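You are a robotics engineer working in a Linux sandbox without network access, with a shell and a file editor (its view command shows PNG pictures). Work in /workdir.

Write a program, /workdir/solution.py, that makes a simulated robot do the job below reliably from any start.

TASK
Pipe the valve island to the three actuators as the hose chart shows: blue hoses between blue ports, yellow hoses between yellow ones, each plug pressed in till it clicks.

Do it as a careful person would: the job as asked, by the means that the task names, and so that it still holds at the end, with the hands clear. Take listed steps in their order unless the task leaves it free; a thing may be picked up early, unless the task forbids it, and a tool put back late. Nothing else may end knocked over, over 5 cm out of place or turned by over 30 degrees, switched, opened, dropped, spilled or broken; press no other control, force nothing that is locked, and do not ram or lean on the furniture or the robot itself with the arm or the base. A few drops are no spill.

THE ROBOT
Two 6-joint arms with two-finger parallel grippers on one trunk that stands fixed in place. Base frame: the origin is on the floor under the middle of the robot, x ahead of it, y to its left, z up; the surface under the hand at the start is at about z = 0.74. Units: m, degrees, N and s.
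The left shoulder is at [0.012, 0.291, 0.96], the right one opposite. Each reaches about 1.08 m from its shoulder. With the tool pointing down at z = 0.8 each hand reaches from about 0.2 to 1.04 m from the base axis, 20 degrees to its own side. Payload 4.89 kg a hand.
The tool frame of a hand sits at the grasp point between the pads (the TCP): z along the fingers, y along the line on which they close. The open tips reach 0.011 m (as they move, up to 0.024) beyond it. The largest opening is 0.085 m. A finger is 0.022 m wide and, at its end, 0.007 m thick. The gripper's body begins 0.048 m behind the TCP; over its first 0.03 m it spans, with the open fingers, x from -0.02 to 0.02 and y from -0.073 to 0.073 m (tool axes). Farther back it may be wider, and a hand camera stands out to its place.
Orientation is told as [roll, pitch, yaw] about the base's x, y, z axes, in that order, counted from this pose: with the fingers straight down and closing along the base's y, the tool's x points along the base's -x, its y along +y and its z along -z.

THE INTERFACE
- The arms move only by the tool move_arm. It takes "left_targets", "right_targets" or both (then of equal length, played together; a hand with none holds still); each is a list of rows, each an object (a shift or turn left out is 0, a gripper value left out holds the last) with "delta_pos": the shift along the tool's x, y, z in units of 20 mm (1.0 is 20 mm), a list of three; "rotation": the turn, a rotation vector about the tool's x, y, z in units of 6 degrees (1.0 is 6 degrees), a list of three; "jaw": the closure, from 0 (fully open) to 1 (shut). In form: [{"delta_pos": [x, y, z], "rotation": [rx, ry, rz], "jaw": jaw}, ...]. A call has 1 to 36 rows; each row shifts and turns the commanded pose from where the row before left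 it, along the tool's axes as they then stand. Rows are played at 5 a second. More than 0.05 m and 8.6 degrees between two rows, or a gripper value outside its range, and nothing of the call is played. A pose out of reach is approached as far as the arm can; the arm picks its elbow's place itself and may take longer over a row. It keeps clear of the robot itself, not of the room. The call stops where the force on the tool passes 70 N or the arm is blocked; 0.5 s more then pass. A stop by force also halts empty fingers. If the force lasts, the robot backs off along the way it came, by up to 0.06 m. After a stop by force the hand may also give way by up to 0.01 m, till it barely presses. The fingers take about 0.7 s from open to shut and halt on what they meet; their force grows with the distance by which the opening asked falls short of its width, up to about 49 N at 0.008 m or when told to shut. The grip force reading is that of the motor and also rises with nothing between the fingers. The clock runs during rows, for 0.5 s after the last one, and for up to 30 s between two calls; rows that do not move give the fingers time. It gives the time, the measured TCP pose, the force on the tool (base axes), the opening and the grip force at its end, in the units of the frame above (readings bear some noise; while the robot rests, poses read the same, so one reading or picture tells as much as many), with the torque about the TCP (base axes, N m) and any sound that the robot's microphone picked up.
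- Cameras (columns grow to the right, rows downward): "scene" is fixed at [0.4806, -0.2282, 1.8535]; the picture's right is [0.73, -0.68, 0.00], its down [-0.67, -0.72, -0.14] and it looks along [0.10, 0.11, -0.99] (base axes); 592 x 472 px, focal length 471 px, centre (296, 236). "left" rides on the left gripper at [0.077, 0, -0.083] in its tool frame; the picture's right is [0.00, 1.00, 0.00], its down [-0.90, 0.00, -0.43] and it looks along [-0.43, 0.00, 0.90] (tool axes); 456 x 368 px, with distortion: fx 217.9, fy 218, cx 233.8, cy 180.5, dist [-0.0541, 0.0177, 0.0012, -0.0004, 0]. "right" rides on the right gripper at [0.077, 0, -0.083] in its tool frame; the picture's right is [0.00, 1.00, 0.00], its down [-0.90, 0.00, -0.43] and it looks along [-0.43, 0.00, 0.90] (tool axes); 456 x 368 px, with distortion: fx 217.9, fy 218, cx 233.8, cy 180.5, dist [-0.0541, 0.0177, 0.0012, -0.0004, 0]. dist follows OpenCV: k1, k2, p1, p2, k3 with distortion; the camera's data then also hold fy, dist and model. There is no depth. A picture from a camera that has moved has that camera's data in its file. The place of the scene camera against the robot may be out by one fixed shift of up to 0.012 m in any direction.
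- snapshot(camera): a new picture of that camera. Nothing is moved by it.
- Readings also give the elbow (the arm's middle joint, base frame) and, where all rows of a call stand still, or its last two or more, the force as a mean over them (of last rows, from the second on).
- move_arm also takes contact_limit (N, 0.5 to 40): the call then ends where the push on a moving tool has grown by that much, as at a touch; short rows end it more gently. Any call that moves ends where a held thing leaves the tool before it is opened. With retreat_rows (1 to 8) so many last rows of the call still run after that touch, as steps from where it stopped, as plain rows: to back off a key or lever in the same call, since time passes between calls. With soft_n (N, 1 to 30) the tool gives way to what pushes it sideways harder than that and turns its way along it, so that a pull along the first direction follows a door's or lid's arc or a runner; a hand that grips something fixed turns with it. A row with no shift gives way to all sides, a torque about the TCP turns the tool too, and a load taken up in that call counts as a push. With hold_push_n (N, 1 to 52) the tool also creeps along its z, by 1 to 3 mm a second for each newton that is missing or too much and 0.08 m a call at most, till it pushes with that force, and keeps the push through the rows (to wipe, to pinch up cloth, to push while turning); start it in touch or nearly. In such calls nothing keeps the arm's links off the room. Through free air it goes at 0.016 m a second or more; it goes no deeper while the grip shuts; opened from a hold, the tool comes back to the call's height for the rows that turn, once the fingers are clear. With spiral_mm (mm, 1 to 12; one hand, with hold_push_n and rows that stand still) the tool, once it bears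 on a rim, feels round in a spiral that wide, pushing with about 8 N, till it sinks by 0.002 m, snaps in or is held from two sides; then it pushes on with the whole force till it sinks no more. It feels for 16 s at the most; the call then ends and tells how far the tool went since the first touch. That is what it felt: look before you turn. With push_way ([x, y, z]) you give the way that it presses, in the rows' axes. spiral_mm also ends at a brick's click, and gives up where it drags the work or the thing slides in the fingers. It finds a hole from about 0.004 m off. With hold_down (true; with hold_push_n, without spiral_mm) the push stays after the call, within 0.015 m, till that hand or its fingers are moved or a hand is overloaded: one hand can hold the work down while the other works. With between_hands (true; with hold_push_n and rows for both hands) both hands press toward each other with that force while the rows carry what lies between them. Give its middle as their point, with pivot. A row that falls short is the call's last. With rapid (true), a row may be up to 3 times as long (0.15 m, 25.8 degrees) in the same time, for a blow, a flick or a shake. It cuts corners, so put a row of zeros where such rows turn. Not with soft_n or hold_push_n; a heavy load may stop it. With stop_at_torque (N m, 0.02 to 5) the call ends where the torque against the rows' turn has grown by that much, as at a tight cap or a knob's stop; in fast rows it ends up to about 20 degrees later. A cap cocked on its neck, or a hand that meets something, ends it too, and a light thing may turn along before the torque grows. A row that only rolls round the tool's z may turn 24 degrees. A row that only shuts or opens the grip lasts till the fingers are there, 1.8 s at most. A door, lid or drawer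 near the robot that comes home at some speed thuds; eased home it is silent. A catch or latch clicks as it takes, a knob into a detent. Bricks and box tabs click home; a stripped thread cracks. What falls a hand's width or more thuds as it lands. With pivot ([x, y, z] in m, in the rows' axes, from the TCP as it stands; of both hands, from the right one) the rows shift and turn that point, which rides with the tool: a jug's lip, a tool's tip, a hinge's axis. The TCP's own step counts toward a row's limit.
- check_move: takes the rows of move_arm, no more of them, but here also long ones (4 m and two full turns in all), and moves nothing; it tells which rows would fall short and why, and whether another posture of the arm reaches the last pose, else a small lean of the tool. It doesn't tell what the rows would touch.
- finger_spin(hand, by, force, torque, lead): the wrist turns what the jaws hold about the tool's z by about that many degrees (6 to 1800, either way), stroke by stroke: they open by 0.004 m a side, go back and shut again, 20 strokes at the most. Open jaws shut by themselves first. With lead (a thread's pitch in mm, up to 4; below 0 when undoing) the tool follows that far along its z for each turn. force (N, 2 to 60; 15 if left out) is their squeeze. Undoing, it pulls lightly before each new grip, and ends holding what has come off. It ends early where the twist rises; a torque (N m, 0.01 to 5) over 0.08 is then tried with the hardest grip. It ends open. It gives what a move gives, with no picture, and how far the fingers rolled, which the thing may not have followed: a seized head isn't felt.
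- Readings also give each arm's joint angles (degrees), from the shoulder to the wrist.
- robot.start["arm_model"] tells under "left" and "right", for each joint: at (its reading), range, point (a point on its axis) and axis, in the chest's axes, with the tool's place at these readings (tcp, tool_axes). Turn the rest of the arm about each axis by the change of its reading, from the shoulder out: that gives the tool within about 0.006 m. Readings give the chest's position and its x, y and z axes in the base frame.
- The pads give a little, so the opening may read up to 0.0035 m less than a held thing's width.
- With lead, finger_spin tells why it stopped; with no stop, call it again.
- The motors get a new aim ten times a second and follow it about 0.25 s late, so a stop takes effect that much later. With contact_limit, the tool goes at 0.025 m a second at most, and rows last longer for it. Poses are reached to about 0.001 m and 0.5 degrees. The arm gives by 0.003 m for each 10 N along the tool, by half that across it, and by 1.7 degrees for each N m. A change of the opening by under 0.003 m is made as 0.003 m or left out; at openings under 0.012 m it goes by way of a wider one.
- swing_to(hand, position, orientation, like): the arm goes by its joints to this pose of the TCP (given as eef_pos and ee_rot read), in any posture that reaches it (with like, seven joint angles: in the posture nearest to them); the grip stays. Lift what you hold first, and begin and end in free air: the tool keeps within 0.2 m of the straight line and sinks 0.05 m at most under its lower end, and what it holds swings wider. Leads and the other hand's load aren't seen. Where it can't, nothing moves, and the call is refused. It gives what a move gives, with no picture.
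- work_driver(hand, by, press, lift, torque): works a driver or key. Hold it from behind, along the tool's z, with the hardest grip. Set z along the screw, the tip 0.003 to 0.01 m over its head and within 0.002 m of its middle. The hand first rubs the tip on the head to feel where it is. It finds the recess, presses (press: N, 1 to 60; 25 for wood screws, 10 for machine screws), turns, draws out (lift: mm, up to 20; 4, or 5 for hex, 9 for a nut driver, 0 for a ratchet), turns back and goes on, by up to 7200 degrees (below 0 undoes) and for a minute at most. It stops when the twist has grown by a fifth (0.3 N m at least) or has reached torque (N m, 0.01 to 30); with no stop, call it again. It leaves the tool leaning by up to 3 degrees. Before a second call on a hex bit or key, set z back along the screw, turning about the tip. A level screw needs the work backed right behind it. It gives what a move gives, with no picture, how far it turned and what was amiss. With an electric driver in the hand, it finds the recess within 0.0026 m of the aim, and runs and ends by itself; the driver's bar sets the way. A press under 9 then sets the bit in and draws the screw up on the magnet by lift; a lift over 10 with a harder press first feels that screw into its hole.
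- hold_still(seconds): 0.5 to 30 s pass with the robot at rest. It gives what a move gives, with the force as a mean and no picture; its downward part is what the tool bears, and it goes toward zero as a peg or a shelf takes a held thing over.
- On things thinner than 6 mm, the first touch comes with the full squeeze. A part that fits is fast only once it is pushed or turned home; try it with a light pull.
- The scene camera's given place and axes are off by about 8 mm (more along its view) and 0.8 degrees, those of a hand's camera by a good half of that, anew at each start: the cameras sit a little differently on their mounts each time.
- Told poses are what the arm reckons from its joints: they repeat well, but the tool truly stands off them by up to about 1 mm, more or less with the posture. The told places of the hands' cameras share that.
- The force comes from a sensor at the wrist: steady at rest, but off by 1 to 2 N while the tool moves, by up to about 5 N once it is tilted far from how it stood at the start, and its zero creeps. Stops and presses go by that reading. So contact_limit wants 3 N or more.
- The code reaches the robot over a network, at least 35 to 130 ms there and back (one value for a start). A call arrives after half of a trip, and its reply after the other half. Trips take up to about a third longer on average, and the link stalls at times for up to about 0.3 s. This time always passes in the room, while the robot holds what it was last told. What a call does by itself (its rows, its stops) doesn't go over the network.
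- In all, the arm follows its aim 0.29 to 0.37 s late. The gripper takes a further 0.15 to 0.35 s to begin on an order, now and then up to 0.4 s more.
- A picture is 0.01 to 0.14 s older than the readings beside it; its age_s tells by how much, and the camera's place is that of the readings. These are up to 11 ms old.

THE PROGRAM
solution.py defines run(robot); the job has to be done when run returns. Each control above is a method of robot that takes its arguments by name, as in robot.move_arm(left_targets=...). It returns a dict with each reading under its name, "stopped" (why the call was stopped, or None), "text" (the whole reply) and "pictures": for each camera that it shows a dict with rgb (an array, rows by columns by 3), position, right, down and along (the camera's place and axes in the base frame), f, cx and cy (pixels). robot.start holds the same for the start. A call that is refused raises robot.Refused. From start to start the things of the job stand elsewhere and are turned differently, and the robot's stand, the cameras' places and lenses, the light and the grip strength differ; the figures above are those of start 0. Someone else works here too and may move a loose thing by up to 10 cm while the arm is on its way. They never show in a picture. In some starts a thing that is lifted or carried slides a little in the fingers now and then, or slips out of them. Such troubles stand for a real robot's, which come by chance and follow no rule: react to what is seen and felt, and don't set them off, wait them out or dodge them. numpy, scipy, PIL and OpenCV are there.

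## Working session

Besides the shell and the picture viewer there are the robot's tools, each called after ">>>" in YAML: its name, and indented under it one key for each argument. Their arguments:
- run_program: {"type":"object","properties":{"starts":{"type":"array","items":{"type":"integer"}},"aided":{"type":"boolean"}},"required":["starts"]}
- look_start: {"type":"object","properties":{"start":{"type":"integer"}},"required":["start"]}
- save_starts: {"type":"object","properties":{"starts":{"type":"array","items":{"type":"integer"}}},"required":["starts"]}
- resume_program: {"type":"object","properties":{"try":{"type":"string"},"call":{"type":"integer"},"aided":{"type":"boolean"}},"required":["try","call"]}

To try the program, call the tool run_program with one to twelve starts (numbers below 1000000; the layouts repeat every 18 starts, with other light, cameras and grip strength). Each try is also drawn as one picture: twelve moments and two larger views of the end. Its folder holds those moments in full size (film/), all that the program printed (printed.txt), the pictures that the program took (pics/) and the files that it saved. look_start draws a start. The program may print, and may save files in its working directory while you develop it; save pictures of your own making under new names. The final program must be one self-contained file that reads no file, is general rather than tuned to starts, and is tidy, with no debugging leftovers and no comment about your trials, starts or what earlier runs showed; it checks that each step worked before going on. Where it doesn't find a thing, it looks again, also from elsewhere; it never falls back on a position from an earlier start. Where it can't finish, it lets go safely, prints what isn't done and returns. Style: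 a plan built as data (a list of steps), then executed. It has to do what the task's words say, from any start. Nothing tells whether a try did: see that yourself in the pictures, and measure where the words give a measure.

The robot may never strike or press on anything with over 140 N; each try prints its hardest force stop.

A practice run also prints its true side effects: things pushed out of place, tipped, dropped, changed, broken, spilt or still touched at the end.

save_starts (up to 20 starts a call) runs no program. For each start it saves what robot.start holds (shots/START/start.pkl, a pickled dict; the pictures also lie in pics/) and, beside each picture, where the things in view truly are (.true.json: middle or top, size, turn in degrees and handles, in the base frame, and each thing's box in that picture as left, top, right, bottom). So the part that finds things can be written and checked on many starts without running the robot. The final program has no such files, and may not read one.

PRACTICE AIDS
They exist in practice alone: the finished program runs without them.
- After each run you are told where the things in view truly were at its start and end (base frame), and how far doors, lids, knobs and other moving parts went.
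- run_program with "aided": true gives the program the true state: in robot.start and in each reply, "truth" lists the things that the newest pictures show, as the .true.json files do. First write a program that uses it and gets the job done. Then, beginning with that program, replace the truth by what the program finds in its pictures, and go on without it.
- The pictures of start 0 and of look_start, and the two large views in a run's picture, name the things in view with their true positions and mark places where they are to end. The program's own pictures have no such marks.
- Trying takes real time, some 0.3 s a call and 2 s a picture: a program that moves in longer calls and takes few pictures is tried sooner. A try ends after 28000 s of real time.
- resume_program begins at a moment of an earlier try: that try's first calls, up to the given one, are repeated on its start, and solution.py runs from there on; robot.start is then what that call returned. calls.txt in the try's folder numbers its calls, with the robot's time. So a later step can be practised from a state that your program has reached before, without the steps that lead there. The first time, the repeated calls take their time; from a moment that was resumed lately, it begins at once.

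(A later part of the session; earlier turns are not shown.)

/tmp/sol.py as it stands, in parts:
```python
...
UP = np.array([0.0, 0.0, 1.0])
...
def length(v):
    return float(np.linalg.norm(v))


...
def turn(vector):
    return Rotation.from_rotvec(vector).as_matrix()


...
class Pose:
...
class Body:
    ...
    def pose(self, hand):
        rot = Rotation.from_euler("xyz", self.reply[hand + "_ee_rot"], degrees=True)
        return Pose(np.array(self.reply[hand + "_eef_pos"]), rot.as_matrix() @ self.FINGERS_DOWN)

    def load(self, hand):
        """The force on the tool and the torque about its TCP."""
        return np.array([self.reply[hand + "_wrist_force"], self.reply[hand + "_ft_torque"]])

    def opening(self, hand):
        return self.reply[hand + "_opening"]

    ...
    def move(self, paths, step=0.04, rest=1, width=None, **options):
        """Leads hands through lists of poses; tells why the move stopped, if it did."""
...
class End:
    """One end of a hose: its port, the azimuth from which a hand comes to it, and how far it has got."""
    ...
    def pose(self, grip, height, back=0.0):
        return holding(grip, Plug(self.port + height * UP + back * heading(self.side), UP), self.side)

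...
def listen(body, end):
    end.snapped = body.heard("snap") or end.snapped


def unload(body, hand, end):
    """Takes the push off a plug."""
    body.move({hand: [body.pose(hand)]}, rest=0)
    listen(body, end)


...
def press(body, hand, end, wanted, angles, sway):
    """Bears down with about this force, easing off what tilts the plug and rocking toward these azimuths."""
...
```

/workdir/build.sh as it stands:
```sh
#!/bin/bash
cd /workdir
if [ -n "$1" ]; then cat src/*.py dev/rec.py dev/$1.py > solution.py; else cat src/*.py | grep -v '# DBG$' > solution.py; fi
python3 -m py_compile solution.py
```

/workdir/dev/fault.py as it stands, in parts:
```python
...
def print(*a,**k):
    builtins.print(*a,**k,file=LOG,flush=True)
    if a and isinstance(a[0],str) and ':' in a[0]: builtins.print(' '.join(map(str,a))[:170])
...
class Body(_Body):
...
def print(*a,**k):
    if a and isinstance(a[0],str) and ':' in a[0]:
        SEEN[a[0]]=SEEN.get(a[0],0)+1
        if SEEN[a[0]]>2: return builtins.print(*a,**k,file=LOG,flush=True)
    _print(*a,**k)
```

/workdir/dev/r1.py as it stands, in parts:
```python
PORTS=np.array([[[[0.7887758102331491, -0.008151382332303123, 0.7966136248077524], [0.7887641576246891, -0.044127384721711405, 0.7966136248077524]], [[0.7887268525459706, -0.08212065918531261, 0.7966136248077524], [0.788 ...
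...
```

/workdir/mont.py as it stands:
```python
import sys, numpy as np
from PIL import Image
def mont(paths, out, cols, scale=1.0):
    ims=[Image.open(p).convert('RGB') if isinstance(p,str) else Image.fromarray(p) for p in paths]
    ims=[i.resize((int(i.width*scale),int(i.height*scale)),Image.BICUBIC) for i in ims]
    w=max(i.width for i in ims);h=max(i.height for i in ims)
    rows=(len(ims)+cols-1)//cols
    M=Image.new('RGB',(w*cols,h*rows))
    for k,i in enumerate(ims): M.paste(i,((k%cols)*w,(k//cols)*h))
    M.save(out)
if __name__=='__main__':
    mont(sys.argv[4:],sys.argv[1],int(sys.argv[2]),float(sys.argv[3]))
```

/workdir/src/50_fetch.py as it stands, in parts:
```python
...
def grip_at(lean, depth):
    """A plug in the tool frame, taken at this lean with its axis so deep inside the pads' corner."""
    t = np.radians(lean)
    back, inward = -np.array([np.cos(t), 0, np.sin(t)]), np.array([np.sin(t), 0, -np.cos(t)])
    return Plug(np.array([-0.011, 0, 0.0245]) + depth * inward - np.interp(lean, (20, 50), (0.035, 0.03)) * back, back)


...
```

```bash
cd /workdir && cat src/40_survey.py src/50_fetch.py
```

```text
# ------------------------------------------------------------------ survey

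def mirrored(hand, camera_side):
    """An azimuth given for the left hand, as it is for this hand."""
    return camera_side if hand == "left" else 360 - camera_side


def viewpoint(target, camera_side, lean, distance):
    """A hand pose from which the camera sees a target clear of the fingers."""
    rot = attitude(camera_side, lean)
    return Pose(target - rot @ [0.065, 0, distance - 0.083], rot)


def parked(hand):
    return Pose(np.array([0.55, 0.42 * SIDE[hand], 1.05]), attitude(180, 0))


class Bench:
    """The fixed things: ports, wiring, and the room that they and the fitted hoses take up."""

    def __init__(self, ports, wiring):
        self.ports, self.wiring = ports, wiring
        left = unit(ports[0, 0, 0] - ports[0, 2, 0])
        self.frame = Pose(ports[0].mean(axis=(0, 1)), np.stack([np.cross(left, UP), left, UP], axis=1))
        self.boxes = [(np.array([-0.046, -0.138, -0.06]), np.array([0.03, 0.138, 0.0]))]
        for middle in self.frame.to_tool(ports[1].mean(axis=1)):
            self.boxes.append((middle - [0.036, 0.072, 0.09], middle + [0.045, 0.072, 0.0]))
        self.arches = np.zeros((0, 3))

    def place(self, ahead, left, z):
        return np.append(self.frame.to_base([ahead, left, 0])[:2], z)

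    def add_hose(self, start, end):
        span = length(end - start)
        angles = np.linspace(0, np.pi, 30)[:, None]
        rise = 0.03 + np.sqrt(max(HOSE_LENGTH ** 2 - span ** 2, 0)) * 0.47
        arch = start + (end - start) * (1 - np.cos(angles)) / 2 + rise * np.sin(angles) ** 0.7 * UP
        self.arches = np.concatenate([self.arches, np.nan_to_num(arch)])

    def clearance(self, points):
        """How far points lie from the island, the actuators, the chart's room and the fitted hoses."""
        local = self.frame.to_tool(points)
        gaps = [np.linalg.norm(np.maximum(np.maximum(low - local, local - high), 0), axis=-1)
                for low, high in self.boxes]
        before_chart = (local - [0.12, 0, -VALVE_PORT_HEIGHT]) @ [-0.77, 0, 0.64]
        gaps.append(np.maximum(before_chart, np.abs(local[:, 1]) - 0.33))
        if len(self.arches):
            gaps.append(np.linalg.norm(points[:, None] - self.arches, axis=-1).min(axis=1) - 0.01)
        return np.min(gaps, axis=0)

    def hides(self, eye, point):
        """Whether the island or an actuator stands between an eye and a point."""
        origin, ray = self.frame.to_tool(eye), unit(point - eye) @ self.frame.rot
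        return any(box_distance(origin, ray, low, high) < length(point - eye) for low, high in self.boxes)


def find_roughly(body):
    """Looks for the ports from above; gives the picture and the ports' rough places."""
    body.go({hand: [Pose(np.array([0.68, 0.25 * SIDE[hand] - 0.05, 1.06]), attitude(180, -5))] for hand in HANDS},
            width=dict.fromkeys(HANDS, 0.085))
    for hand in HANDS:
        balance_white(body.look(hand))
    body.go({"left": [parked("left")]})
    for x, y, z, lean in ((0.66, -0.08, 1.06, -15), (0.74, -0.08, 1.08, -10), (0.66, -0.22, 1.06, -15),
                          (0.66, 0.08, 1.06, -15), (0.6, -0.08, 1.15, -15), (0.74, -0.18, 1.04, -5),
                          (0.74, 0.02, 1.04, -5)):
        body.go({"right": [Pose(np.array([x, y, z]), attitude(180, lean))]})
        overview = body.look("right")
        ports = find_ports(overview)
        if ports is not None:
            return overview, ports
    raise Trouble("the ports were not found")


def find_wiring(body, overview, ports):
    """Looks at the chart behind the actuators till it can be read."""
    caps = cap_colours(overview, ports)
    for back, aside, lean in ((0.14, 0.0, -38), (0.1, 0.1, -40), (0.1, -0.1, -40), (0.05, 0.0, -30)):
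        body.go({"right": [Pose(ports.mean(axis=(0, 1, 2)) + [-back, aside, 0.29], attitude(180, lean))]})
        wiring = read_chart(body.look("right"), caps)
        if wiring:
            return wiring
    raise Trouble("the chart could not be read")


def measure_ports(body, overview, ports):
    """Looks at the ports from many sides with both cameras, till each port is borne out by several pictures."""
    views = [overview]
    for further in (0.0, 0.03, -0.02):
        for hand in ("right", "left"):
            middle, outer = ports.mean(axis=(0, 1, 2)), ports[1, 0 if hand == "left" else 2].mean(axis=0)
            for target, aside, side, lean, distance in (
                    (middle, 0.02, 180, -3, 0.25), (middle, 0.0, 230, -12, 0.2), (middle, -0.04, 170, -32, 0.19),
                    (middle, 0.07, 105, -27, 0.19), (middle, 0.04, 125, 0, 0.21),
                    (outer, 0.0, 150, -10, 0.2), (outer, 0.0, 105, -25, 0.19)):
                station = viewpoint(target + [0, aside * SIDE[hand], 0], mirrored(hand, side), lean, distance + further)
                body.go({hand: [body.within_reach(hand, station)]}, rest=2)
                views.append(body.look(hand))
            body.go({hand: [parked(hand)]})
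        fitted, support = calibrate(views, ports)
        print(" support", support)  # DBG
        if support.min() >= 3:
            return fitted
        again = find_ports(overview)
        ports = ports if again is None else again
    raise Trouble("the ports could not be measured")


def survey(body):
    """Finds the ports, reads the chart, and calibrates both hand cameras on the ports."""
    overview, ports = find_roughly(body)
    wiring = find_wiring(body, overview, ports)
    return Bench(measure_ports(body, overview, ports), wiring)


# -------------------------------------------- getting both ends into the hands

GRIP_LEAN = 50
SAFE_Z = 1.06
HANG_Z = 1.025
CARRY_Z = 0.975
CLEAR_Z = 1.22
FRONT_LINE = -0.105
GRIP_OPENING = 0.032
# Ways to hold a hose up (camera side, slant toward the island): for a straight one, and for one bent to either side.
MANNERS = ((90, 0), (140, 0), (90, -30))
# Balls (centre in the tool frame, radius) that enclose a hand, its camera and the wrist.
HAND_BALLS = np.array([(0, y, z, r) for y, z, r in ((0.018, 0.012, 0.013), (0.024, -0.02, 0.016), (0.04, -0.06, 0.022),
                                                    (0, -0.1, 0.045), (0, -0.16, 0.045), (0, -0.25, 0.07))
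                       for y in {y, -y}] + [(0.08, 0, -0.09, 0.03)])


def grip_at(lean, depth):
    """A plug in the tool frame, taken at this lean with its axis so deep inside the pads' corner."""
    t = np.radians(lean)
    back, inward = -np.array([np.cos(t), 0, np.sin(t)]), np.array([np.sin(t), 0, -np.cos(t)])
    return Plug(np.array([-0.011, 0, 0.0245]) + depth * inward - np.interp(lean, (20, 50), (0.035, 0.03)) * back, back)


def holding(grip, plug, camera_side):
    """The hand pose that brings a gripped plug to a place, with the camera toward an azimuth."""
    rot = attitude(camera_side, 0)
    here, there = grip.back, plug.back @ rot
    rot = rot @ turn([0, np.arctan2(there[0], there[2]) - np.arctan2(here[0], here[2]), 0])
    rot = turn(np.cross(rot @ grip.back, plug.back)) @ rot
    return Pose(plug.tip - rot @ grip.tip, rot)


def ready(bench, hand):
    return Pose(bench.place(FRONT_LINE - 0.02, 0.36 * SIDE[hand], SAFE_Z), attitude(mirrored(hand, 130), -25))


def travel(body, goals, width=None):
    """Takes empty hands to poses, over the top of everything."""
    paths = {}
    for hand, goal in goals.items():
        start = body.aim[hand]
        paths[hand] = [pose.shifted(max(SAFE_Z - pose.pos[2], 0) * UP) for pose in (start, goal)] + [goal]
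    body.go(paths, step=0.048, width=width and dict.fromkeys(goals, width))


def holds_hose(body, hand):
    return 0.003 < body.opening(hand) < 0.0185


def holds_plug(body, hand):
    return 0.011 < body.opening(hand) < 0.0185


def lying(plug):
    return np.array([3000 * (plug.sleeve[2] - TABLE_Z - 0.007), 30 * plug.back[2]])


def loose_plugs(view, bench, colour, middle, half_x, half_y):
    """The plugs of a colour that lie on the bench round a place."""
    grid = level_grid([middle[0], middle[1], TABLE_Z + 0.0075], half_x, half_y, 0.0015)
    plugs = []
    for guess, score in scan_for_plugs(view, colour, grid, np.arange(0, 360, 10))[:14]:
        if score > 0.52 and not bench.hides(view.camera.pos, guess.sleeve):
            plug, match = fit_plug([view], colour, guess, prior=lying)
            if match > 0.78 and all(length(plug.sleeve - other.sleeve) > 0.01 for other in plugs):
                plugs.append(plug)
    return plugs


def room_beside(view, plug):
    """How far from a lying plug's axis the bench is free of hoses, on its more crowded side."""
    aside = np.cross(plug.back, UP)
    offsets = np.arange(0.011, 0.031, 0.001)
    lengthwise = plug.at(np.arange(0.018, 0.043, 0.002)[:, None]) - 0.003 * UP
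    hoses = view.tint["blue"] + view.tint["yellow"]
    taken = np.max([view.sample(hoses, lengthwise[None] + sign * offsets[:, None, None] * aside).max(axis=1)
                    for sign in (-1, 1)], axis=0) > 0.6
    taken[:2] = False
    return offsets[taken.argmax()] if taken.any() else offsets[-1]


def pick_options(view, bench, plugs):
    """Ways to take one of these plugs, cheapest first, as (cost, hand, lean, plug)."""
    options = []
    for plug, lean, hand in itertools.product(plugs, (GRIP_LEAN, 20), HANDS):
        side = azimuth(-plug.back)
        pose = holding(grip_at(lean, 0.007), plug, side)
        clearance = min((bench.clearance(pose.shifted(lift * UP).to_base(HAND_BALLS[:, :3])) - HAND_BALLS[:, 3]).min()
                        for lift in (0, 0.07))
        place = bench.frame.to_tool(plug.sleeve)
        awry = abs((mirrored(hand, side) - 110 + 180) % 360 - 180)
        if clearance > -0.004 and abs(side - 180) < 150:
            cost = (300 * max(0.025 - room_beside(view, plug), 0) + 100 * max(0.012 - clearance, 0)
                    + 1.5 * (lean != GRIP_LEAN) + max(awry - 40, 0) / 40
                    + 4 * max(0.25 - SIDE[hand] * place[1], 0) - 2 * place[0])
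            options.append((cost, hand, lean, plug))
    return sorted(options, key=lambda option: option[0])


def choose_plug(body, bench, colour, shunned):
    """Looks over the bench and chooses a loose plug, the hand to take it and its lean."""
    first = "left" if colour == "blue" else "right"
    options = []
    for hand, ahead, left, z in ((first, -0.01, 0.36, 1.03), (OTHER[first], -0.01, 0.36, 1.03),
                                 (first, -0.06, 0.05, SAFE_Z), (first, 0.1, 0.45, SAFE_Z),
                                 (OTHER[first], 0.1, 0.45, SAFE_Z)):
        station = body.within_reach(hand, Pose(bench.place(ahead, left * SIDE[hand], z), attitude(180, 10)))
        travel(body, {hand: station, OTHER[hand]: ready(bench, OTHER[hand])}, GRIP_OPENING)
        view = body.look(hand)
        plugs = loose_plugs(view, bench, colour, station.pos, 0.24, 0.36)
        options += [(cost + 2 * sum(length(plug.sleeve - place) < 0.015 for place in shunned), taker, lean, plug)
                    for cost, taker, lean, plug in pick_options(view, bench, plugs)]
        options.sort(key=lambda option: option[0])
        if options and options[0][0] < 3:
            break
    for _, hand, lean, plug in options:
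        if body.reaches(hand, holding(grip_at(lean, 0.007), plug, azimuth(-plug.back))):
            return hand, lean, plug
    raise Trouble(f"no {colour} plug lies within reach")


def pick(body, bench, colour, shunned):
    """Takes a plug off the bench; gives the hand and the plug's place in it."""
    hand, lean, plug = choose_plug(body, bench, colour, shunned)
    print(" pick", hand, lean, plug.sleeve[:2].round(3), round(azimuth(-plug.back)))  # DBG
    shunned.append(plug.sleeve)
    grip = grip_at(lean, 0.007)

    def above(height):
        return holding(grip, Plug(plug.tip, unit(plug.back * [1, 1, 0])), azimuth(-plug.back)).shifted(height * UP)

    travel(body, {hand: above(0.07).shifted(0.055 * plug.back), OTHER[hand]: ready(bench, OTHER[hand])}, GRIP_OPENING)
    view = body.look(hand)
    near = [found for found in loose_plugs(view, bench, colour, plug.sleeve, 0.05, 0.05)
            if length(found.sleeve - plug.sleeve) < 0.015 and angle_between(found.back, plug.back) < 25]
    if not near:
        raise Trouble("the plug is no longer where it lay")
    plug = near[0]
    width = float(np.clip(2 * (room_beside(view, plug) - 0.009), 0.023, GRIP_OPENING))
    body.go({hand: [above(0.016)]}, width={hand: width})
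    seen, match = fit_plug([body.look(hand)], colour, plug, prior=lying)
    if match < 0.6 or length(seen.sleeve - plug.sleeve) > 0.006:
        body.go({hand: [above(0.07)]})
        raise Trouble("the plug is not between the fingers")
    body.move({hand: [above(0.009), above(-0.003)]}, step=0.005, contact_limit=5)
    height = body.pose(hand).pos[2] - above(0).pos[2]
    if height < 0.004:
        body.move({hand: [above(max(height, -0.001) + 0.0013)]}, rest=0)
        body.set_jaws(hand, 0)
        body.go({hand: [above(0.05)]}, step=0.015)
        if holds_plug(body, hand):
            return hand, grip
    body.set_jaws(hand, GRIP_OPENING)
    body.go({hand: [above(0.07)]})
    raise Trouble("the plug was not caught")


def raised(body, hand, grip, z):
    """A hand's pose, lifted till the tip of its plug is at this height."""
    return body.aim[hand].shifted((z - body.aim[hand].to_base(grip.tip)[2]) * UP)


def hoisted(body, hand, grip):
    """A hand's pose, lifted so high that the hose's loose end comes clear of the fitted hoses."""
    return body.within_reach(hand, raised(body, hand, grip, CLEAR_Z))


def dangling(bench, hand, grip, place, manner=MANNERS[0]):
    """The pose that holds a plug at a place on the bench so that its hose arches over toward the other hand."""
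    side, slant = mirrored(hand, manner[0]), np.tan(np.radians(manner[1]))
    back = unit(UP - np.tan(np.radians(20)) * heading(side) + slant * bench.frame.rot[:, 0])
    return holding(grip, Plug(bench.place(*place), back), side)


def hang(body, bench, hand, grip, manner):
    """Holds one end high over the front of the bench; gives where the other should hang."""
    tip = body.aim[hand].to_base(grip.tip)
    ahead, left, _ = bench.frame.to_tool(tip)
    path = []
    if tip[2] > HANG_Z + 0.05:
        path = [body.within_reach(hand, dangling(bench, hand, grip, (FRONT_LINE, 0.0, tip[2]), manner))]
    elif tip[2] < 0.88 and abs(left) > 0.2:
        path = [dangling(bench, hand, grip, (x, left + 0.03 * SIDE[hand], HANG_Z + 0.02)) for x in (ahead, FRONT_LINE)]
    body.go({hand: path + [dangling(bench, hand, grip, (FRONT_LINE, 0.0, HANG_Z), manner)]}, step=0.025)
    if not holds_hose(body, hand):
        raise Trouble("the hose slipped from the fingers")
    return Plug(bench.place(FRONT_LINE, -0.155 * SIDE[hand], HANG_Z - 0.225), UP)


def hanging(plug):
    return 3 * plug.back[:2]


def find_hanging(views, colour, expected):
    """The plug that hangs near an expected place, by two pictures."""
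    sights = []
    for view in views:
        aside = unit(np.cross(expected.sleeve - view.camera.pos, UP))
        flat = level_grid(np.zeros(3), 0.09, 0.09, 0.001)
        grid = expected.sleeve + flat[..., :1] * UP + flat[..., 1:2] * aside
        found = scan_for_plugs(view, colour, grid, np.arange(-32, 33, 8))[:5]
        sights.append([unit(plug.sleeve - view.camera.pos) for plug, _ in found])
    eyes = [view.camera.pos for view in views]
    best, plug = 0.55, None
    for rays in itertools.product(*sights):
        far = np.linalg.lstsq(np.stack([rays[0], -rays[1]], axis=1), eyes[1] - eyes[0], rcond=None)[0]
        points = [eye + distance * ray for eye, distance, ray in zip(eyes, far, rays)]
        middle = np.mean(points, axis=0)
        if length(points[0] - points[1]) < 0.012 and length(middle - expected.sleeve) < 0.09:
            fitted, match = fit_plug(views, colour, Plug(middle - SLEEVE_MIDDLE * UP, UP), prior=hanging)
            if match > best:
                best, plug = match, fitted
    return plug


def sight_hanging(body, hand, colour, expected):
    """Looks at the hanging plug from several sides till two findings agree; gives it or None."""
    views, plug = [], None
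    for camera_side in (100, 150, 100, 135, 85, 160, 110):
        station = viewpoint((plug or expected).sleeve, mirrored(hand, camera_side), -50, 0.17 if plug else 0.22)
        if views:
            body.go({hand: [station]}, rest=2)
        else:
            travel(body, {hand: station}, 0.04)
        views.append(body.look(hand))
        before, plug = plug, len(views) > 1 and find_hanging(views[-2:], colour, plug or expected)
        if before and plug and length(plug.sleeve - before.sleeve) < 0.006:
            return plug
    return None


def take_hanging(body, hand, plug):
    """Takes the plug that hangs from the other hand; gives its place in the fingers."""
    grip, side = grip_at(GRIP_LEAN, 0.0105), mirrored(hand, 105)
    goal = holding(grip, plug, side)
    body.go({hand: [goal.shifted(0.03 * heading(side) + 0.01 * UP), goal]}, step=0.02)
    body.set_jaws(hand, 0)
    if not holds_plug(body, hand):
        body.set_jaws(hand, 0.04)
        body.go({hand: [goal.shifted(0.06 * heading(side))]})
        raise Trouble("the hanging plug was not caught")
    return grip


def between_pads(plug):
    return np.array([6000 * plug.sleeve[1], 60 * plug.back[1]])


def slide(view, colour, grip):
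    """How far a held plug seems to its own hand's camera to sit back along its axis, and how well it matches."""
    def on_axis(plug):
        return np.append(20000 * np.cross(plug.sleeve - grip.sleeve, grip.back), 600 * (plug.back - grip.back))

    seen, match = fit_plug([view], colour, grip, view.hand, on_axis)
    return np.array([(seen.tip - grip.tip) @ grip.back, match])


def show_plugs(body, bench, grips):
    """Shows each hand's plug to the other hand's camera; gives each camera's picture."""
    views = {}
    for viewer in sorted(HANDS, key=lambda hand: -body.aim[hand].pos[2]):
        paths = {}
        for hand in HANDS:
            side, ahead, z = (135, -0.005, 0.915) if hand == viewer else (108, 0.005, 0.85)
            tip = bench.place(FRONT_LINE + ahead, 0.045 * SIDE[hand], z)
            paths[hand] = [holding(grips[hand], Plug(tip, UP), mirrored(hand, side))]
        body.go(paths, step=0.025, rest=2)
        views[viewer] = body.look(viewer)
    return views


def fit_to_press(grip):
    """Whether a plug sits so in the fingers that it can be pressed in without their touching the port."""
    corner = (np.array([0.011, 0, 0.0245]) - grip.tip) @ grip.back
    usual = grip_at(GRIP_LEAN, 0.009)
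    astray = length(np.cross(grip.sleeve - usual.sleeve, usual.back))
    return angle_between(grip.back, usual.back) < 14 and 0.0095 < corner < 0.026 and astray < 0.009


def drop_end(body, bench, hand, grips):
    """Lets one end go, so high that it comes to hang from the other hand."""
    body.go({h: [holding(grips[h], Plug(bench.place(FRONT_LINE, 0.07 * SIDE[h], 1.0), UP), mirrored(h, 105))]
             for h in HANDS}, step=0.025)
    body.set_jaws(hand, 0.04)
    del grips[hand]
    body.go({hand: [body.aim[hand].shifted(0.12 * heading(mirrored(hand, 105)))]})


def measure_grips(body, bench, colour, grips):
    """Corrects the grips by sight; gives how each plug then looks to its own hand's camera."""
    views = show_plugs(body, bench, grips)
    sights, poor = {}, []
    for hand in HANDS:
        seen, match = fit_plug([views[OTHER[hand]]], colour, grips[hand], hand, between_pads)
        print(f" grip {hand[0]} {1000 * body.opening(hand):.1f} fwd {1000 * (seen.tip - grips[hand].tip) @ np.cross([0, 1, 0], seen.back):.1f} up {1000 * (seen.tip - grips[hand].tip) @ seen.back:.1f} {angle_between(seen.back, grips[hand].back):.0f}deg m{match:.2f}", end="")  # DBG
        if length(seen.tip - grips[hand].tip) < 0.004:
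            seen = Plug((seen.tip + grips[hand].tip) / 2, unit(seen.back + grips[hand].back))
        if match > 0.75 and holds_plug(body, hand) and fit_to_press(seen):
            grips[hand], sights[hand] = seen, slide(views[hand], colour, seen)
        else:
            poor.append(hand)
    if poor:
        if all(holds_hose(body, hand) for hand in HANDS):
            drop_end(body, bench, min(poor, key=list(grips).index), grips)
        raise Trouble("a plug sits badly in the fingers")
    return sights


def fetch(body, bench, colour, grips, shunned):
    """Gets one end of a hose into each hand that is still empty."""
    if not grips:
        hand, grips[hand] = pick(body, bench, colour, shunned)
    if len(grips) == 2:
        return
    (hand, grip), = grips.items()
    for manner in MANNERS:
        plug = sight_hanging(body, OTHER[hand], colour, hang(body, bench, hand, grip, manner))
        print(" hang", hand, manner, plug and (1000 * (bench.frame.to_tool(plug.tip))).round(), plug and plug.back.round(2), body.robot.calls)  # DBG
        if plug:
            grips[OTHER[hand]] = take_hanging(body, OTHER[hand], plug)
            return
        body.go({hand: [hoisted(body, hand, grip)]}, step=0.025)
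    raise Trouble("the other end does not hang free")
```

```bash
cd /workdir && cat dev/rec.py dev/main.py dev/fault.py dev/r1.py dv.py; ls runs; ls runs/025_start125
```

```text
# ---- DEV
import pickle, time, sys
np.set_printoptions(precision=4, suppress=True, linewidth=200)
class Rec:
    def __init__(s, robot):
        s.r = robot; s.start = robot.start; s.Refused = robot.Refused; s.log = []; s.last = robot.start; s.calls = 0; s.truth = None
    def __getattr__(s, name):
        f = getattr(s.r, name)
        def call(**kw):
            r = f(**kw); s.calls += 1
            if name == 'snapshot':
                c = kw['camera']; p = {k: v for k, v in r['pictures'][c].items() if k != 'rgb'}
                fr = sys._getframe(1); names = []
                while fr and len(names) < 6: names.append(fr.f_code.co_name); fr = fr.f_back
                s.truth = r.get('truth')
                s.log.append(dict(cam=c, pic=p, read={k: v for k, v in s.last.items() if k.startswith(('left', 'right')) or k == 't'}, truth=r.get('truth'), who=names, call=s.calls))
            elif 'left_eef_pos' in r: s.last = r
            return r
        return call
    def save(s, **extra):
        pickle.dump(dict(log=s.log, **extra), open('rec.pkl', 'wb'))
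import builtins
LOG=open('log.txt','w')
def print(*a,**k):
    builtins.print(*a,**k,file=LOG,flush=True)
    if a and isinstance(a[0],str) and ':' in a[0]: builtins.print(' '.join(map(str,a))[:170])
_run=run
_Body=Body
class Body(_Body):
    last=None
    def __init__(s,robot):
        super().__init__(robot); Body.last=s
    def call(s,control,**kw):
        r=super().call(control,**kw)
        if r.get('heard') and r['heard']!='snap': print(f"<{r['heard']} @{s.robot.calls} {sys._getframe(3).f_code.co_name}>",end='')
        if r.get('stopped') and 'contact_limit' not in kw: print(f"<STOP {r['stopped'][:60]} @{s.robot.calls}>",end='')
        return r
_survey=survey
KEEP={}
def survey(body):
    b=_survey(body); KEEP['ports']=b.ports; KEEP['wiring']=b.wiring; return b
def run(robot):
    robot=Rec(robot)
    try:
        _run(robot)
        KEEP['end']=robot.r.snapshot(camera='scene').get('truth')
    except Trouble as e: print('trouble:',e,robot.calls)
    finally: robot.save(eyes={h:(e.mount,e.gains) for h,e in Body.last.eyes.items()},**KEEP)
import builtins
LOG=open('log.txt','w')
def print(*a,**k):
    builtins.print(*a,**k,file=LOG,flush=True)
    if a and isinstance(a[0],str) and ':' in a[0]: builtins.print(' '.join(map(str,a))[:170])
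_run=run
_Body=Body
class Body(_Body):
    last=None
    def __init__(s,robot):
        super().__init__(robot); Body.last=s
    def call(s,control,**kw):
        r=super().call(control,**kw)
        if r.get('heard') and r['heard']!='snap': print(f"<{r['heard']} @{s.robot.calls} {sys._getframe(3).f_code.co_name}>",end='')
        if r.get('stopped') and 'contact_limit' not in kw: print(f"<STOP {r['stopped'][:60]} @{s.robot.calls}>",end='')
        return r
_survey=survey
KEEP={}
def survey(body):
    b=_survey(body); KEEP['ports']=b.ports; KEEP['wiring']=b.wiring; return b
def run(robot):
    robot=Rec(robot)
    try:
        _run(robot)
        KEEP['end']=robot.r.snapshot(camera='scene').get('truth')
    except Trouble as e: print('trouble:',e,robot.calls)
    finally: robot.save(eyes={h:(e.mount,e.gains) for h,e in Body.last.eyes.items()},**KEEP)
DONE=set()
_take=take_hanging
_fit_hose=fit_hose
CUR={}
def fit_hose(body,bench,step):
    CUR['n']=CUR.get('n',-1)+1; CUR['bench']=bench
    return _fit_hose(body,bench,step)
def take_hanging(body,hand,plug):
    n=CUR['n']; seed=int(abs(CUR['bench'].ports[0,0,0,1])*1e6)
    if n in DONE or n not in (seed%2,4,5): return _take(body,hand,plug)
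    DONE.add(n)
    h=OTHER[hand]
    body.set_jaws(h,.04); body.move({h:[body.aim[h]]},rest=4); body.set_jaws(h,0)
    raise Trouble(f'INJECT full drop {h} opening {body.opening(h)}')
_carry=carry
def carry(body,bench,colour,ends,grips,sights):
    n=CUR['n']; seed=int(abs(CUR['bench'].ports[0,0,0,1])*1e6)
    if n in DONE or n!=1-seed%2: return _carry(body,bench,colour,ends,grips,sights)
    DONE.add(n)
    put_down(body,bench,grips); raise Trouble('INJECT put down')
SEEN={}
_print=print
def print(*a,**k):
    if a and isinstance(a[0],str) and ':' in a[0]:
        SEEN[a[0]]=SEEN.get(a[0],0)+1
        if SEEN[a[0]]>2: return builtins.print(*a,**k,file=LOG,flush=True)
    _print(*a,**k)

PORTS=np.array([[[[0.7887758102331491, -0.008151382332303123, 0.7966136248077524], [0.7887641576246891, -0.044127384721711405, 0.7966136248077524]], [[0.7887268525459706, -0.08212065918531261, 0.7966136248077524], [0.7886836385763693, -0.11814637417542685, 0.7966136248077524]], [[0.7887423003522529, -0.15610078954844694, 0.7966136248077524], [0.7887365416852811, -0.1921219793156088, 0.7966136248077524]]], [[[0.8808019819436971, 0.08779000186743352, 0.824715410324096], [0.8807898276359479, 0.05193305629728649, 0.824715410324096]], [[0.8806405049502642, -0.08220659864355037, 0.824715410324096], [0.8806953248036247, -0.1181753324872506, 0.824715410324096]], [[0.8806573555417961, -0.25201523181466323, 0.824715410324096], [0.8806346631319811, -0.2881435988069072, 0.824715410324096]]]])
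def run(robot):
    body=Body(robot); hand='right'; end=End(PORTS[1,1,1],258.0)
    rot=attitude(end.side,GRIP_LEAN-90)
    body.aim[hand]=Pose(end.port+.031*UP-rot@[0.011,0,0.0245],rot)
    def show(tag):
        r=body.reply; print(tag,(1000*(body.pose(hand).pos-end.port)).round(1),(body.load(hand)-end.unloaded).round(2).tolist(),r['right_opening'],r['right_joint angles'],r.get('stopped'),r.get('heard'))
    end.unloaded=body.load(hand); show('start')
    body.set_jaws(hand,0); show('shut')
    press(body,hand,end,36,(),SWAYS[0]); show('p1')
    press(body,hand,end,36,(0,90,45,135),SWAYS[0]); show('p2')
    print(body.reply['text'][:900])
import glob, pickle, sys, numpy as np, cv2, types
from PIL import Image
from mont import mont
np.set_printoptions(precision=4,suppress=True,linewidth=200)
def lib():
    m=types.ModuleType('sol'); sys.modules['sol']=m
    src=''.join(open(f).read() for f in sorted(glob.glob('/workdir/src/*.py')))
    open('/tmp/sol.py','w').write(src)
    exec(compile(src,'/tmp/sol.py','exec'),m.__dict__); return m
def load(run):
    d=pickle.load(open(f'/workdir/runs/{run}/rec.pkl','rb'))
    fs=[f for f in sorted(glob.glob(f'/workdir/runs/{run}/pics/*.png'),key=lambda f:int(f.split('/')[-1].split('_')[0])) if not f.split('/')[-1].startswith('000_')]
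    fs=[f for f in fs if 'scene' not in f][-len(d['log']):]
    for e,f in zip(d['log'],fs):
        e['file']=f; e['pic']['rgb']=np.array(Image.open(f).convert('RGB'))
    return d
def views(S,d):
    eyes={h:S.Eye() for h in S.HANDS}
    for h,(m,g) in d.get('eyes',{}).items(): eyes[h].mount=m.copy(); eyes[h].gains=g.copy()
    out=[]
    for e in d['log']:
        b=S.Body.__new__(S.Body); b.reply=e['read']
        v=S.View(e['pic'],e['cam'],{h:(b.pose(h),b.opening(h)) for h in S.HANDS},eyes[e['cam']]); v.e=e; out.append(v)
    return out
def u8(a): return np.clip(a,0,255).astype(np.uint8)
def tintimg(v): return u8(np.stack([v.tint['yellow'],v.tint['yellow'],v.tint['blue']],-1)*210)
def crop(img,c,half,scale):
    M=np.float32([[scale,0,half*scale-c[0]*scale],[0,scale,half*scale-c[1]*scale]])
    return cv2.warpAffine(img,M,(2*half*scale,2*half*scale),flags=cv2.INTER_CUBIC)
def drawplug(im,v,p,col=(255,0,0),scale=1,off=(0,0)):
    q=((v.project([p.at(0),p.at(.017),p.at(.039)])-off+.5)*scale-.5)*16
    q=q.astype(int)
    cv2.line(im,tuple(q[0]),tuple(q[2]),col,1,cv2.LINE_AA,4); cv2.circle(im,tuple(q[0]),32,col,1,cv2.LINE_AA,4)
002_start0
003_start0
004_start0
005_start0
006_start0
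007_start0
008_start0
009_start0
010_start0
010_start1
010_start2
010_start3
010_start4
010_start5
010_start6
010_start7
010_start8
011_start0
011_start3
011_start6
012_start0
013_start0
014_start0
015_start0
016_start0
017_start0
018_start0
019_start0
020_start0
021_start0
021_start4
022_start1
022_start10
022_start13
022_start15
022_start17
022_start5
022_start6
022_start8
023_start11
023_start12
023_start14
023_start16
023_start17
023_start2
023_start3
023_start7
023_start9
024_start102
024_start105
024_start107
024_start93
024_start95
024_start99
025_start110
025_start115
025_start117
025_start120
025_start123
025_start125
026_start125
calls.txt
film
film.png
log.txt
pics
printed.txt
rec.pkl
solution.py
```

```bash
cd /workdir && sed -n '474,484p' runs/025_start125/calls.txt | cut -c1-420; echo; grep -h -o ".\{120\}<STOP[^>]*>.\{40\}" runs/02[1-5]*/log.txt | cut -c1-300; echo; cat runs/026_start125/log.txt | cut -c1-600; cat runs/025_start125/printed.txt | tail -8 | cut -c1-400
```

```text
474 691.0 s move_arm
475 693.1 s move_arm
476 694.8 s move_arm
477 696.9 s move_arm
478 698.5 s move_arm
479 699.7 s move_arm
480 701.6 s move_arm
481 702.5 s move_arm
482 705.2 s move_arm
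483 706.0 s move_arm
484 709.7 s move_arm


<STOP stopped in row 2 (right hand): the force on the tool passed  @481>
blue hose of valve 2: the left hand did not reach its goal
blue hose of valve 2: INJECT full drop right opening 0.0
yellow hose of valve 2: the plug was not caught
yellow hose of valve 2: the plug is no longer where it lay
yellow hose of valve 2: the plug was not caught
yellow hose of valve 2: the plug is no longer where it lay
not done: yellow hose of valve 2cat: runs/026_start125/log.txt: No such file or directory
```

```bash
cd /workdir && cat runs/023_start3/log.txt | cut -c1-260; for f in runs/02[1-5]*/log.txt; do grep -H "STOP" $f | cut -c1-330; done
```

```text
yellow hose of valve 3 42.6 60
 pick right 50 [ 0.615 -0.489] 262
 grip l 13.9 fwd -2.6 up 0.1 1deg m0.91 grip r 15.8 fwd 2.4 up 1.2 3deg m0.93 hover r -0.2 0.01 hover l 0.4 0.05 [4.7 6.6] in r [-0.2  0.5]
 [2.1 3.0] in l [ 0.4 -0.5]
 27N/1.6 30N/2.2 r
 depth 8.2 21N/5.2 29N/5.8 l
 depth 7.0 neck 0.0089 35N/0.8 28N/5.2 r snap
 neck 0.0089 31N/0.1 34N/0.6 45N/0.6 44N/1.3 54N/1.4<STOP stopped in row 5 (left hand): the force on the tool passed i @117> 2N/5.6 l snap
blue hose of valve 3 146.4 122
 pick left 50 [0.622 0.245] 90
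 grip l 15.8 fwd -0.1 up -0.3 2deg m0.86 grip r 13.9 fwd -1.7 up 1.6 2deg m0.83 hover r 0.3 0.01 hover l -0.5 -0.06 [1.0 0.9] [3.5 5.2] in r [0.6 0.6]
 [1.9 5.4] in l [-0.2  0. ]
 21N/5.4 25N/8.2 r snap
 depth 13.2 25N/2.7 19N/7.3 l snap
 depth 12.4blue hose of valve 1 230.9 175
 pick left 50 [0.567 0.291] 92
 grip l 15.8 fwd 0.1 up -0.5 2deg m0.88 grip r 13.9 fwd -3.3 up -0.7 3deg m0.85 hover l -0.1 0.04 hover r 0.1 0.00 [1.4 5.6] in l [0.4 0.7]
 [1.3 3.4] in r [0.9 0.9]
 19N/4.5 25N/6.9 l snap
 depth 12.0 22N/3.6 30N/4.5 r
 depth 7.3 neck 0.0079 34N/0.1 35N/1.1 44N/1.2 36N/5.3 r snap
yellow hose of valve 1 318.9 229
 pick right 50 [ 0.574 -0.532] 270
 grip l 13.9 fwd -0.8 up 1.4 1deg m0.91 grip r 15.8 fwd 4.4 up 2.3 3deg m0.94 hover l 0.3 0.13 hover r -0.5 -0.14 [2.9 3.8] in l [-0.4  0.1]
 [1.0 1.0] [0.9 1.0] [1.0 1.0] [1.0 0.9] [1.1 1.1] [1.2 1.2] [1.2 1.1] [1.3 1.3] [2.8 4.8] in r [4.1 0.7]
 19N/3.9 29N/4.8 l
 depth 7.9 28N/1.7 30N/2.2 r
 depth 6.2 neck 0.0089 27N/3.3 33N/5.0 l snap
 neck 0.0083 36N/1.1 32N/3.3 45N/3.7 36N/7.8 r snap
blue hose of valve 2 463.2 317
 pick left 20 [0.737 0.246] 100
 grip l 15.8 fwd 2.2 up 0.2 1deg m0.92 grip r 15.8 fwd -0.6 up -0.8 1deg m0.92blue hose of valve 2: a plug sits badly in the fingers
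 at call 345
 grip l 15.5 fwd -1.6 up 2.1 2deg m0.91 grip r 15.8 fwd -0.8 up 0.2 2deg m0.85 hover l 0.2 0.07 hover r -0.2 0.10 [1.5 1.6] [1.4 1.4] [1.5 1.5] [1.7 1.6] [4.3 5.3] in l [0.3 0.9]
 [2.1 3.4] in r [0.8 0.1]
 22N/2.9 28N/3.9 l
 depth 8.8 24N/5.0 28N/5.6 r
 depth 7.3 neck 0.0089 31N/0.2 33N/1.3 37N/5.3 l snap
 neck 0.0083 39N/0.2 33N/1.0 47N/1.1 36N/5.6 r snap
yellow hose of valve 2 608.6 408
 pick right 20 [ 0.768 -0.447] 266
 grip l 15.5 fwd -1.7 up 2.2 1deg m0.98 grip r 15.8 fwd 0.7 up 0.7 0deg m0.98yellow hose of valve 2: a plug sits badly in the fingers
 at call 436
 grip l 15.5 fwd -0.9 up 1.3 2deg m0.98 grip r 15.5 fwd -0.4 up -1.7 3deg m0.98 hover l 0.7 0.13 hover r -0.6 -0.07 [3.4 4.5] in l [0.5 0.5]
 [3.1 3.4] in r [0.7 0.3]
 19N/4.5 23N/8.8 l snap
 depth 13.0 25N/4.1 29N/5.2 r
 depth 7.3 neck 0.0056 neck 0.0089 39N/0.2 35N/0.7 45N/1.1 37N/5.2 r snap
done: all plugs were heard to snap home
runs/022_start10/log.txt: grip l 16.0 fwd -4.8 up -0.4 16deg m0.93 grip r 13.9 fwd -0.8 up -1.4 1deg m0.87<STOP stopped in row 8 (right hand): the held thing left the tool; @312>blue hose of valve 2: a move was stopped: stopped in row 8 (right hand): the held thing left the tool; the commanded pose is now the measured one 312
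runs/022_start15/log.txt: grip l 14.1 fwd -0.9 up 0.1 0deg m0.93 grip r 14.1 fwd -4.7 up -0.9 4deg m0.85<STOP stopped in row 4 (right hand): the held thing left the tool; @152>yellow hose of valve 3: a move was stopped: stopped in row 4 (right hand): the held thing left the tool; the commanded pose is now the measured one 152
runs/022_start15/log.txt:<STOP stopped in row 9 (right hand): the held thing left the tool; @165>yellow hose of valve 3: a move was stopped: stopped in row 9 (right hand): the held thing left the tool; the commanded pose is now the measured one 165
runs/022_start15/log.txt:<STOP stopped in row 7 (right hand): the held thing left the tool; @377>blue hose of valve 1: a move was stopped: stopped in row 7 (right hand): the held thing left the tool; the commanded pose is now the measured one 377
runs/022_start15/log.txt:<thud @618 go><STOP stopped in row 10 (right hand): the held thing left the tool @618>yellow hose of valve 1: a move was stopped: stopped in row 10 (right hand): the held thing left the tool; the commanded pose is now the measured one 618
runs/022_start15/log.txt: neck 0.0091 32N/0.2<STOP stopped in row 5 (right hand): the force on the tool passed  @681> 2N/0.3 38N/0.5 37N/5.8 r snap
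runs/022_start8/log.txt: grip l 16.1 fwd 2.5 up 1.0 1deg m0.93 grip r 14.0 fwd 0.4 up -3.0 4deg m0.93<STOP stopped in row 4 (left hand): the held thing left the tool;  @435>blue hose of valve 2: a move was stopped: stopped in row 4 (left hand): the held thing left the tool; the commanded pose is now the measured one 435
runs/023_start11/log.txt: grip l 14.1 fwd -1.0 up 1.3 1deg m0.98 grip r 16.1 fwd -1.2 up 1.0 0deg m0.98<STOP stopped in row 8 (right hand): the held thing left the tool; @80>yellow hose of valve 3: a move was stopped: stopped in row 8 (right hand): the held thing left the tool; the commanded pose is now the measured one
runs/023_start11/log.txt:<thud @317 go><STOP stopped in row 4 (left hand): the held thing left the tool;  @317>blue hose of valve 2: a move was stopped: stopped in row 4 (left hand): the held thing left the tool; the commanded pose is now the measured one
runs/023_start12/log.txt: neck 0.0141 neck 0.0084 37N/1.7<STOP stopped in row 3 (right hand): the force on the tool passed  @401> 0N/3.5 46N/5.6 40N/8.7 r snap
runs/023_start3/log.txt: neck 0.0089 31N/0.1 34N/0.6 45N/0.6 44N/1.3 54N/1.4<STOP stopped in row 5 (left hand): the force on the tool passed i @117> 2N/5.6 l snap
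runs/023_start7/log.txt: depth 8.6 neck 0.0081 36N/0.2 32N/2.4<STOP stopped in row 3 (left hand): the force on the tool passed i @163> 2N/3.7 l snap
runs/025_start117/log.txt:<STOP stopped in row 9 (left hand): the force on the tool passed i @168>yellow hose of valve 3: a move was stopped: stopped in row 9 (left hand): the force on the tool passed its limit at 87 N (the readings are from after the stop); the commanded pose is now the measured one
runs/025_start123/log.txt: grip l 13.9 fwd 0.0 up -0.8 1deg m0.98 grip r 16.0 fwd -0.6 up 0.5 1deg m0.86<STOP stopped in row 10 (right hand): the held thing left the tool @397>yellow hose of valve 1: a move was stopped: stopped in row 10 (right hand): the held thing left the tool; the commanded pose is now the measured one
runs/025_start125/log.txt: neck 0.0078 32N/0.2<STOP stopped in row 2 (right hand): the force on the tool passed  @481> 1N/-9.0 snap 19N/-4.7 r
```

```bash
cd /workdir && cat > /tmp/st.py <<'E'
import glob,re
for f in sorted(glob.glob('runs/02[2-5]*/log.txt'),key=lambda f:int(re.search(r'start(\d+)',f).group(1))):
    t=open(f).read()
    t=re.sub(r'<[^>]*>','',t)
    out=[]
    for m in re.finditer(r'((?: neck [\d.]+)*)((?: \d+N/-?[\d.]+)+)( snap -?\d+N/-?[\d.]+)? ([lr])( snap)?',t):
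        n=len(m.group(2).split()); snapped=m.group(3) or m.group(5)
        if m.group(1): out.append(m.group(4)+['','36','36r','45','45r','54','54r','62','62r','62','62r'][n])
        elif snapped: out.append(m.group(4).upper()+'S')
    print(f.split('/')[1][4:].ljust(9),' '.join(out))
E
python3 /tmp/st.py; grep -il "force" runs/02[1-5]*/printed.txt | head; ls runs/023_start7
```

```text
start1    LS r36r LS r36 l45r r36 RS l36r RS l36 RS l62r
start2    r36r l36r RS LS l45r r54r LS r36r RS l36r RS l45r
start3    r36r l54r RS LS LS r45r l36r r45r l45 r45r LS r45r
start5    r45r l45r RS l36 l36r r36r l45 r36r l45r r45r LS r36
start6    RS l36r r45r l36r l45r r36r LS r36r RS l36r RS l36r
start7    LS r36r RS l45 r36r l36r r45 l36r r36r LS r45r
start8    r45r l36r RS LS l36 r45r l36 r45 l36r r36r LS RS
start9    RS l36r RS l36r l36r r36r LS RS RS l45 LS r45r
start10   LS r45r r45r l36r LS r45r LS r36r RS l36r l36r r45r
start11   r36r l54r RS LS RS l45 l36r r45 RS l36r RS l45r
start12   r45 l36r LS r54 RS l36 LS r36 l45r r45r RS l36r
start13   LS r36r r36r l36r l36r r36 LS r36 l45r r36 RS l36r
start14   r36 l45 RS l45 l45r r45 LS RS l36r r36r LS r36r
start15   r36r l36r r54r l36r l45r r45r l36r r45r LS r36r LS r54
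start16   r45 l45r r45r l54 RS l36r LS r45r LS r45 l36r r45r
start17   LS r36r r36r l45r l45r r36r LS r45r l54r r45r
start17   LS r36r r36r l45r RS l45r LS r45r l45r l45 l45r l45 l36r l36 l36r l36r l36r l36r LS l36 l36r LS l36r l36r
start93   r45r l45r r36r l36 l45 r45r l45r r36 LS RS
start95   r45r l45 r45 l36r l36r r36r RS l45 RS l36r
start99   r54 l36r l36r l45 r36 l45 r36r RS l36r
start102  r45 l36r l36r LS RS l45 r36r RS l54r
start105  r45 l45r r54r l45r l36r r36r RS l36r RS l36r
start107  r45r l54r RS LS LS r45r RS l45r
start110  RS l36r RS LS RS l45r LS RS LS r36
start115  LS r36 r36r l36 l62r r36 LS r45r LS r36
start117  RS LS r45r l45r RS l45r l36r r45 l45 r45r LS RS
start120  RS LS RS l45 RS l36r LS RS RS l36r
start123  LS r36r RS l45r l45r r54r l45r r36r LS r45 LS r36
start125  r36r l45r RS l36r l36r r45r l45r r36r RS l36r
runs/022_start15/printed.txt
runs/023_start12/printed.txt
runs/023_start3/printed.txt
runs/023_start7/printed.txt
runs/025_start117/printed.txt
runs/025_start125/printed.txt
calls.txt
film
film.png
log.txt
pics
printed.txt
rec.pkl
solution.py
```

```bash
cd /workdir && sed -n '84,104p' runs/023_start3/calls.txt | tr '\n' ';'; cat > /tmp/p.py <<'E'
import pickle,sys
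d=pickle.load(open('/workdir/runs/023_start3/rec.pkl','rb'))
print('PORTS=np.array(%s)'%d['ports'].round(5).tolist())
E
python3 /tmp/p.py > /tmp/ports.txt; cat /tmp/ports.txt
cat > dev/r2.py <<E
$(cat /tmp/ports.txt)
E
cat >> dev/r2.py <<'E'
def twisting(pose, port, angles):
    out=[pose]
    for a in angles:
        r=turn(np.radians(a)*UP); out.append(Pose(port+r@(pose.pos-port), r@pose.rot))
    return out+[pose]
def run(robot):
    body=Body(robot)
    for hand in ('right','left'):
        p=body.pose(hand).pos
        port=min(PORTS.reshape(-1,3),key=lambda q:length(q-(p+body.pose(hand).rot@grip_at(50,.009).tip)))
        end=End(port,0); end.unloaded=body.load(hand); z0=p[2]
        def show(tag):
            force,torque=body.load(hand)-end.unloaded
            tilt=torque+np.cross(body.pose(hand).pos-end.port,force)
            print(hand[0],tag,(1000*(body.pose(hand).pos-p)).round(1),force.round(1),tilt.round(3),body.opening(hand),body.reply.get('stopped'),body.reply.get('heard'))
        for wanted in (20,24,28,32,36,40):
            press(body,hand,end,wanted,(),.0022); show(f'{wanted} plain')
            if end.snapped: break
            body.move({hand:twisting(body.aim[hand],port,(7,-7,7,-7))},step=.02,rest=2); listen(body,end); show('twist')
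            if end.snapped: break
        unload(body,hand,end); show('end')
E
./build.sh r2
```

```text
84 84.2 s move_arm;85 84.2 s snapshot;86 89.3 s move_arm;87 89.4 s snapshot;88 89.6 s snapshot;89 90.9 s move_arm;90 92.3 s move_arm;91 94.6 s move_arm;92 95.4 s move_arm;93 96.7 s move_arm;94 97.9 s move_arm;95 100.2 s move_arm;96 101.0 s move_arm;97 102.8 s move_arm;98 105.7 s move_arm;99 106.5 s move_arm;100 108.2 s move_arm;101 111.1 s move_arm;102 112.8 s move_arm;103 114.4 s move_arm;104 116.1 s move_arm;PORTS=np.array([[[[0.7388, -0.05885, 0.79632], [0.73875, -0.09481, 0.79632]], [[0.73872, -0.13282, 0.79632], [0.73875, -0.16877, 0.79632]], [[0.73871, -0.20661, 0.79632], [0.73872, -0.24243, 0.79632]]], [[[0.831, 0.0373, 0.82444], [0.83086, 0.00115, 0.82444]], [[0.83048, -0.13299, 0.82444], [0.83041, -0.16892, 0.82444]], [[0.82992, -0.302, 0.82444], [0.83004, -0.33795, 0.82444]]]])
```

>>> resume_program:
  try: "023_start3"
  call: 96

```text
start 3: the program ran to its end; ended at 124 s after 12 calls; force stops 0; side effects: ai hose yellow1 a is still touched; ai hose yellow1 b is still touched; picture: runs/027_start3/film.png
truly, at the start (base frame, m): blue air hose middle [0.578, 0.109, 0.744]; blue hose plug middle [0.581, -0.079, 0.747], turned -178.0 degrees; blue hose plug middle [0.566, 0.297, 0.747], turned 2.0 degrees; blue air hose middle [0.626, 0.063, 0.744]; blue hose plug middle [0.62, -0.125, 0.747], turned 180.0 degrees; blue hose plug middle [0.621, 0.251, 0.747], turned 0.0 degrees; blue air hose middle [0.755, 0.065, 0.747]; blue hose plug middle [0.776, -0.122, 0.747], turned 2.0 degrees; blue hose plug middle [0.735, 0.253, 0.747], turned 165.0 degrees; yellow air hose middle [0.578, -0.349, 0.744]; yellow hose plug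 middle [0.575, -0.161, 0.747], turned 0.0 degrees; yellow hose plug middle [0.573, -0.537, 0.747], turned 180.0 degrees; yellow air hose middle [0.644, -0.308, 0.744]; yellow hose plug middle [0.665, -0.122, 0.747], turned -8.0 degrees; yellow hose plug middle [0.613, -0.494, 0.747], turned 172.0 degrees; yellow air hose middle [0.775, -0.265, 0.747]
truly, at the end (base frame, m): blue air hose middle [0.578, 0.109, 0.744]; blue hose plug middle [0.581, -0.079, 0.747], turned -178.0 degrees; blue hose plug middle [0.566, 0.297, 0.747], turned 2.0 degrees; blue air hose middle [0.626, 0.063, 0.744]; blue hose plug middle [0.62, -0.125, 0.747], turned 180.0 degrees; blue hose plug middle [0.621, 0.251, 0.747], turned 0.0 degrees; blue air hose middle [0.755, 0.065, 0.747]; blue hose plug middle [0.776, -0.122, 0.747], turned 2.0 degrees; blue hose plug middle [0.735, 0.253, 0.747], turned 165.0 degrees; yellow air hose middle [0.578, -0.349, 0.744]; yellow hose plug middle [0.575, -0.161, 0.747], turned 0.0 degrees; yellow hose plug middle [0.573, -0.537, 0.747], turned 180.0 degrees; yellow air hose middle [0.791, -0.126, 0.892]; yellow hose plug middle [0.83, 0.002, 0.834], turned 11.0 degrees; yellow hose plug middle [0.738, -0.242, 0.807], turned 131.0 degrees; yellow air hose middle [0.775, -0.265, 0.747]
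r 20 plain [-0.5  0.  -1.5] [-1.6 -0.5 16.7] [0.015 0.128 0.005] 0.0158 None None
r twist [-0.3 -0.2 -2.7] [-1.  -0.6 12.5] [ 0.106 -0.059 -0.012] 0.0158 None None
r 24 plain [-0.6 -0.4 -3. ] [-3.5  1.  26.8] [0.111 0.034 0.062] 0.0158 None None
r twist [-0.4 -0.2 -6.2] [-2.1  0.1 19.4] [ 0.035 -0.053  0.003] 0.0158 None snap
r end [-0.5 -0.2 -6.2] [0.7 0.  0.2] [ 0.019 -0.026  0.002] 0.0158 None None
l 20 plain [-0.1  0.  -4.2] [-2.9  2.5 10.3] [-0.003  0.019  0.008] 0.0139 None None
l twist [ 0.2  0.3 -5. ] [-1.1  1.9  8.7] [0.083 0.077 0.028] 0.0139 None None
l 24 plain [ 0.3  0.4 -5.1] [-5.2  1.8 23.3] [0.232 0.194 0.051] 0.0135 None None
l twist [ 0.3  0.4 -6.5] [-5.5  2.6 21.7] [ 0.028  0.207 -0.078] 0.0139 None None
l 28 plain [ 0.3  0.5 -6.5] [-11.1   5.   27.1] [0.059 0.036 0.058] 0.0139 None None
l twist [  0.1  -0.1 -10.5] [-8.4  3.  19.8] [ 0.243  0.073 -0.077] 0.0139 None snap
l end [  0.1  -0.1 -10.5] [-1.5  3.1 -2.3] [0.041 0.029 0.009] 0.0139 None None
```

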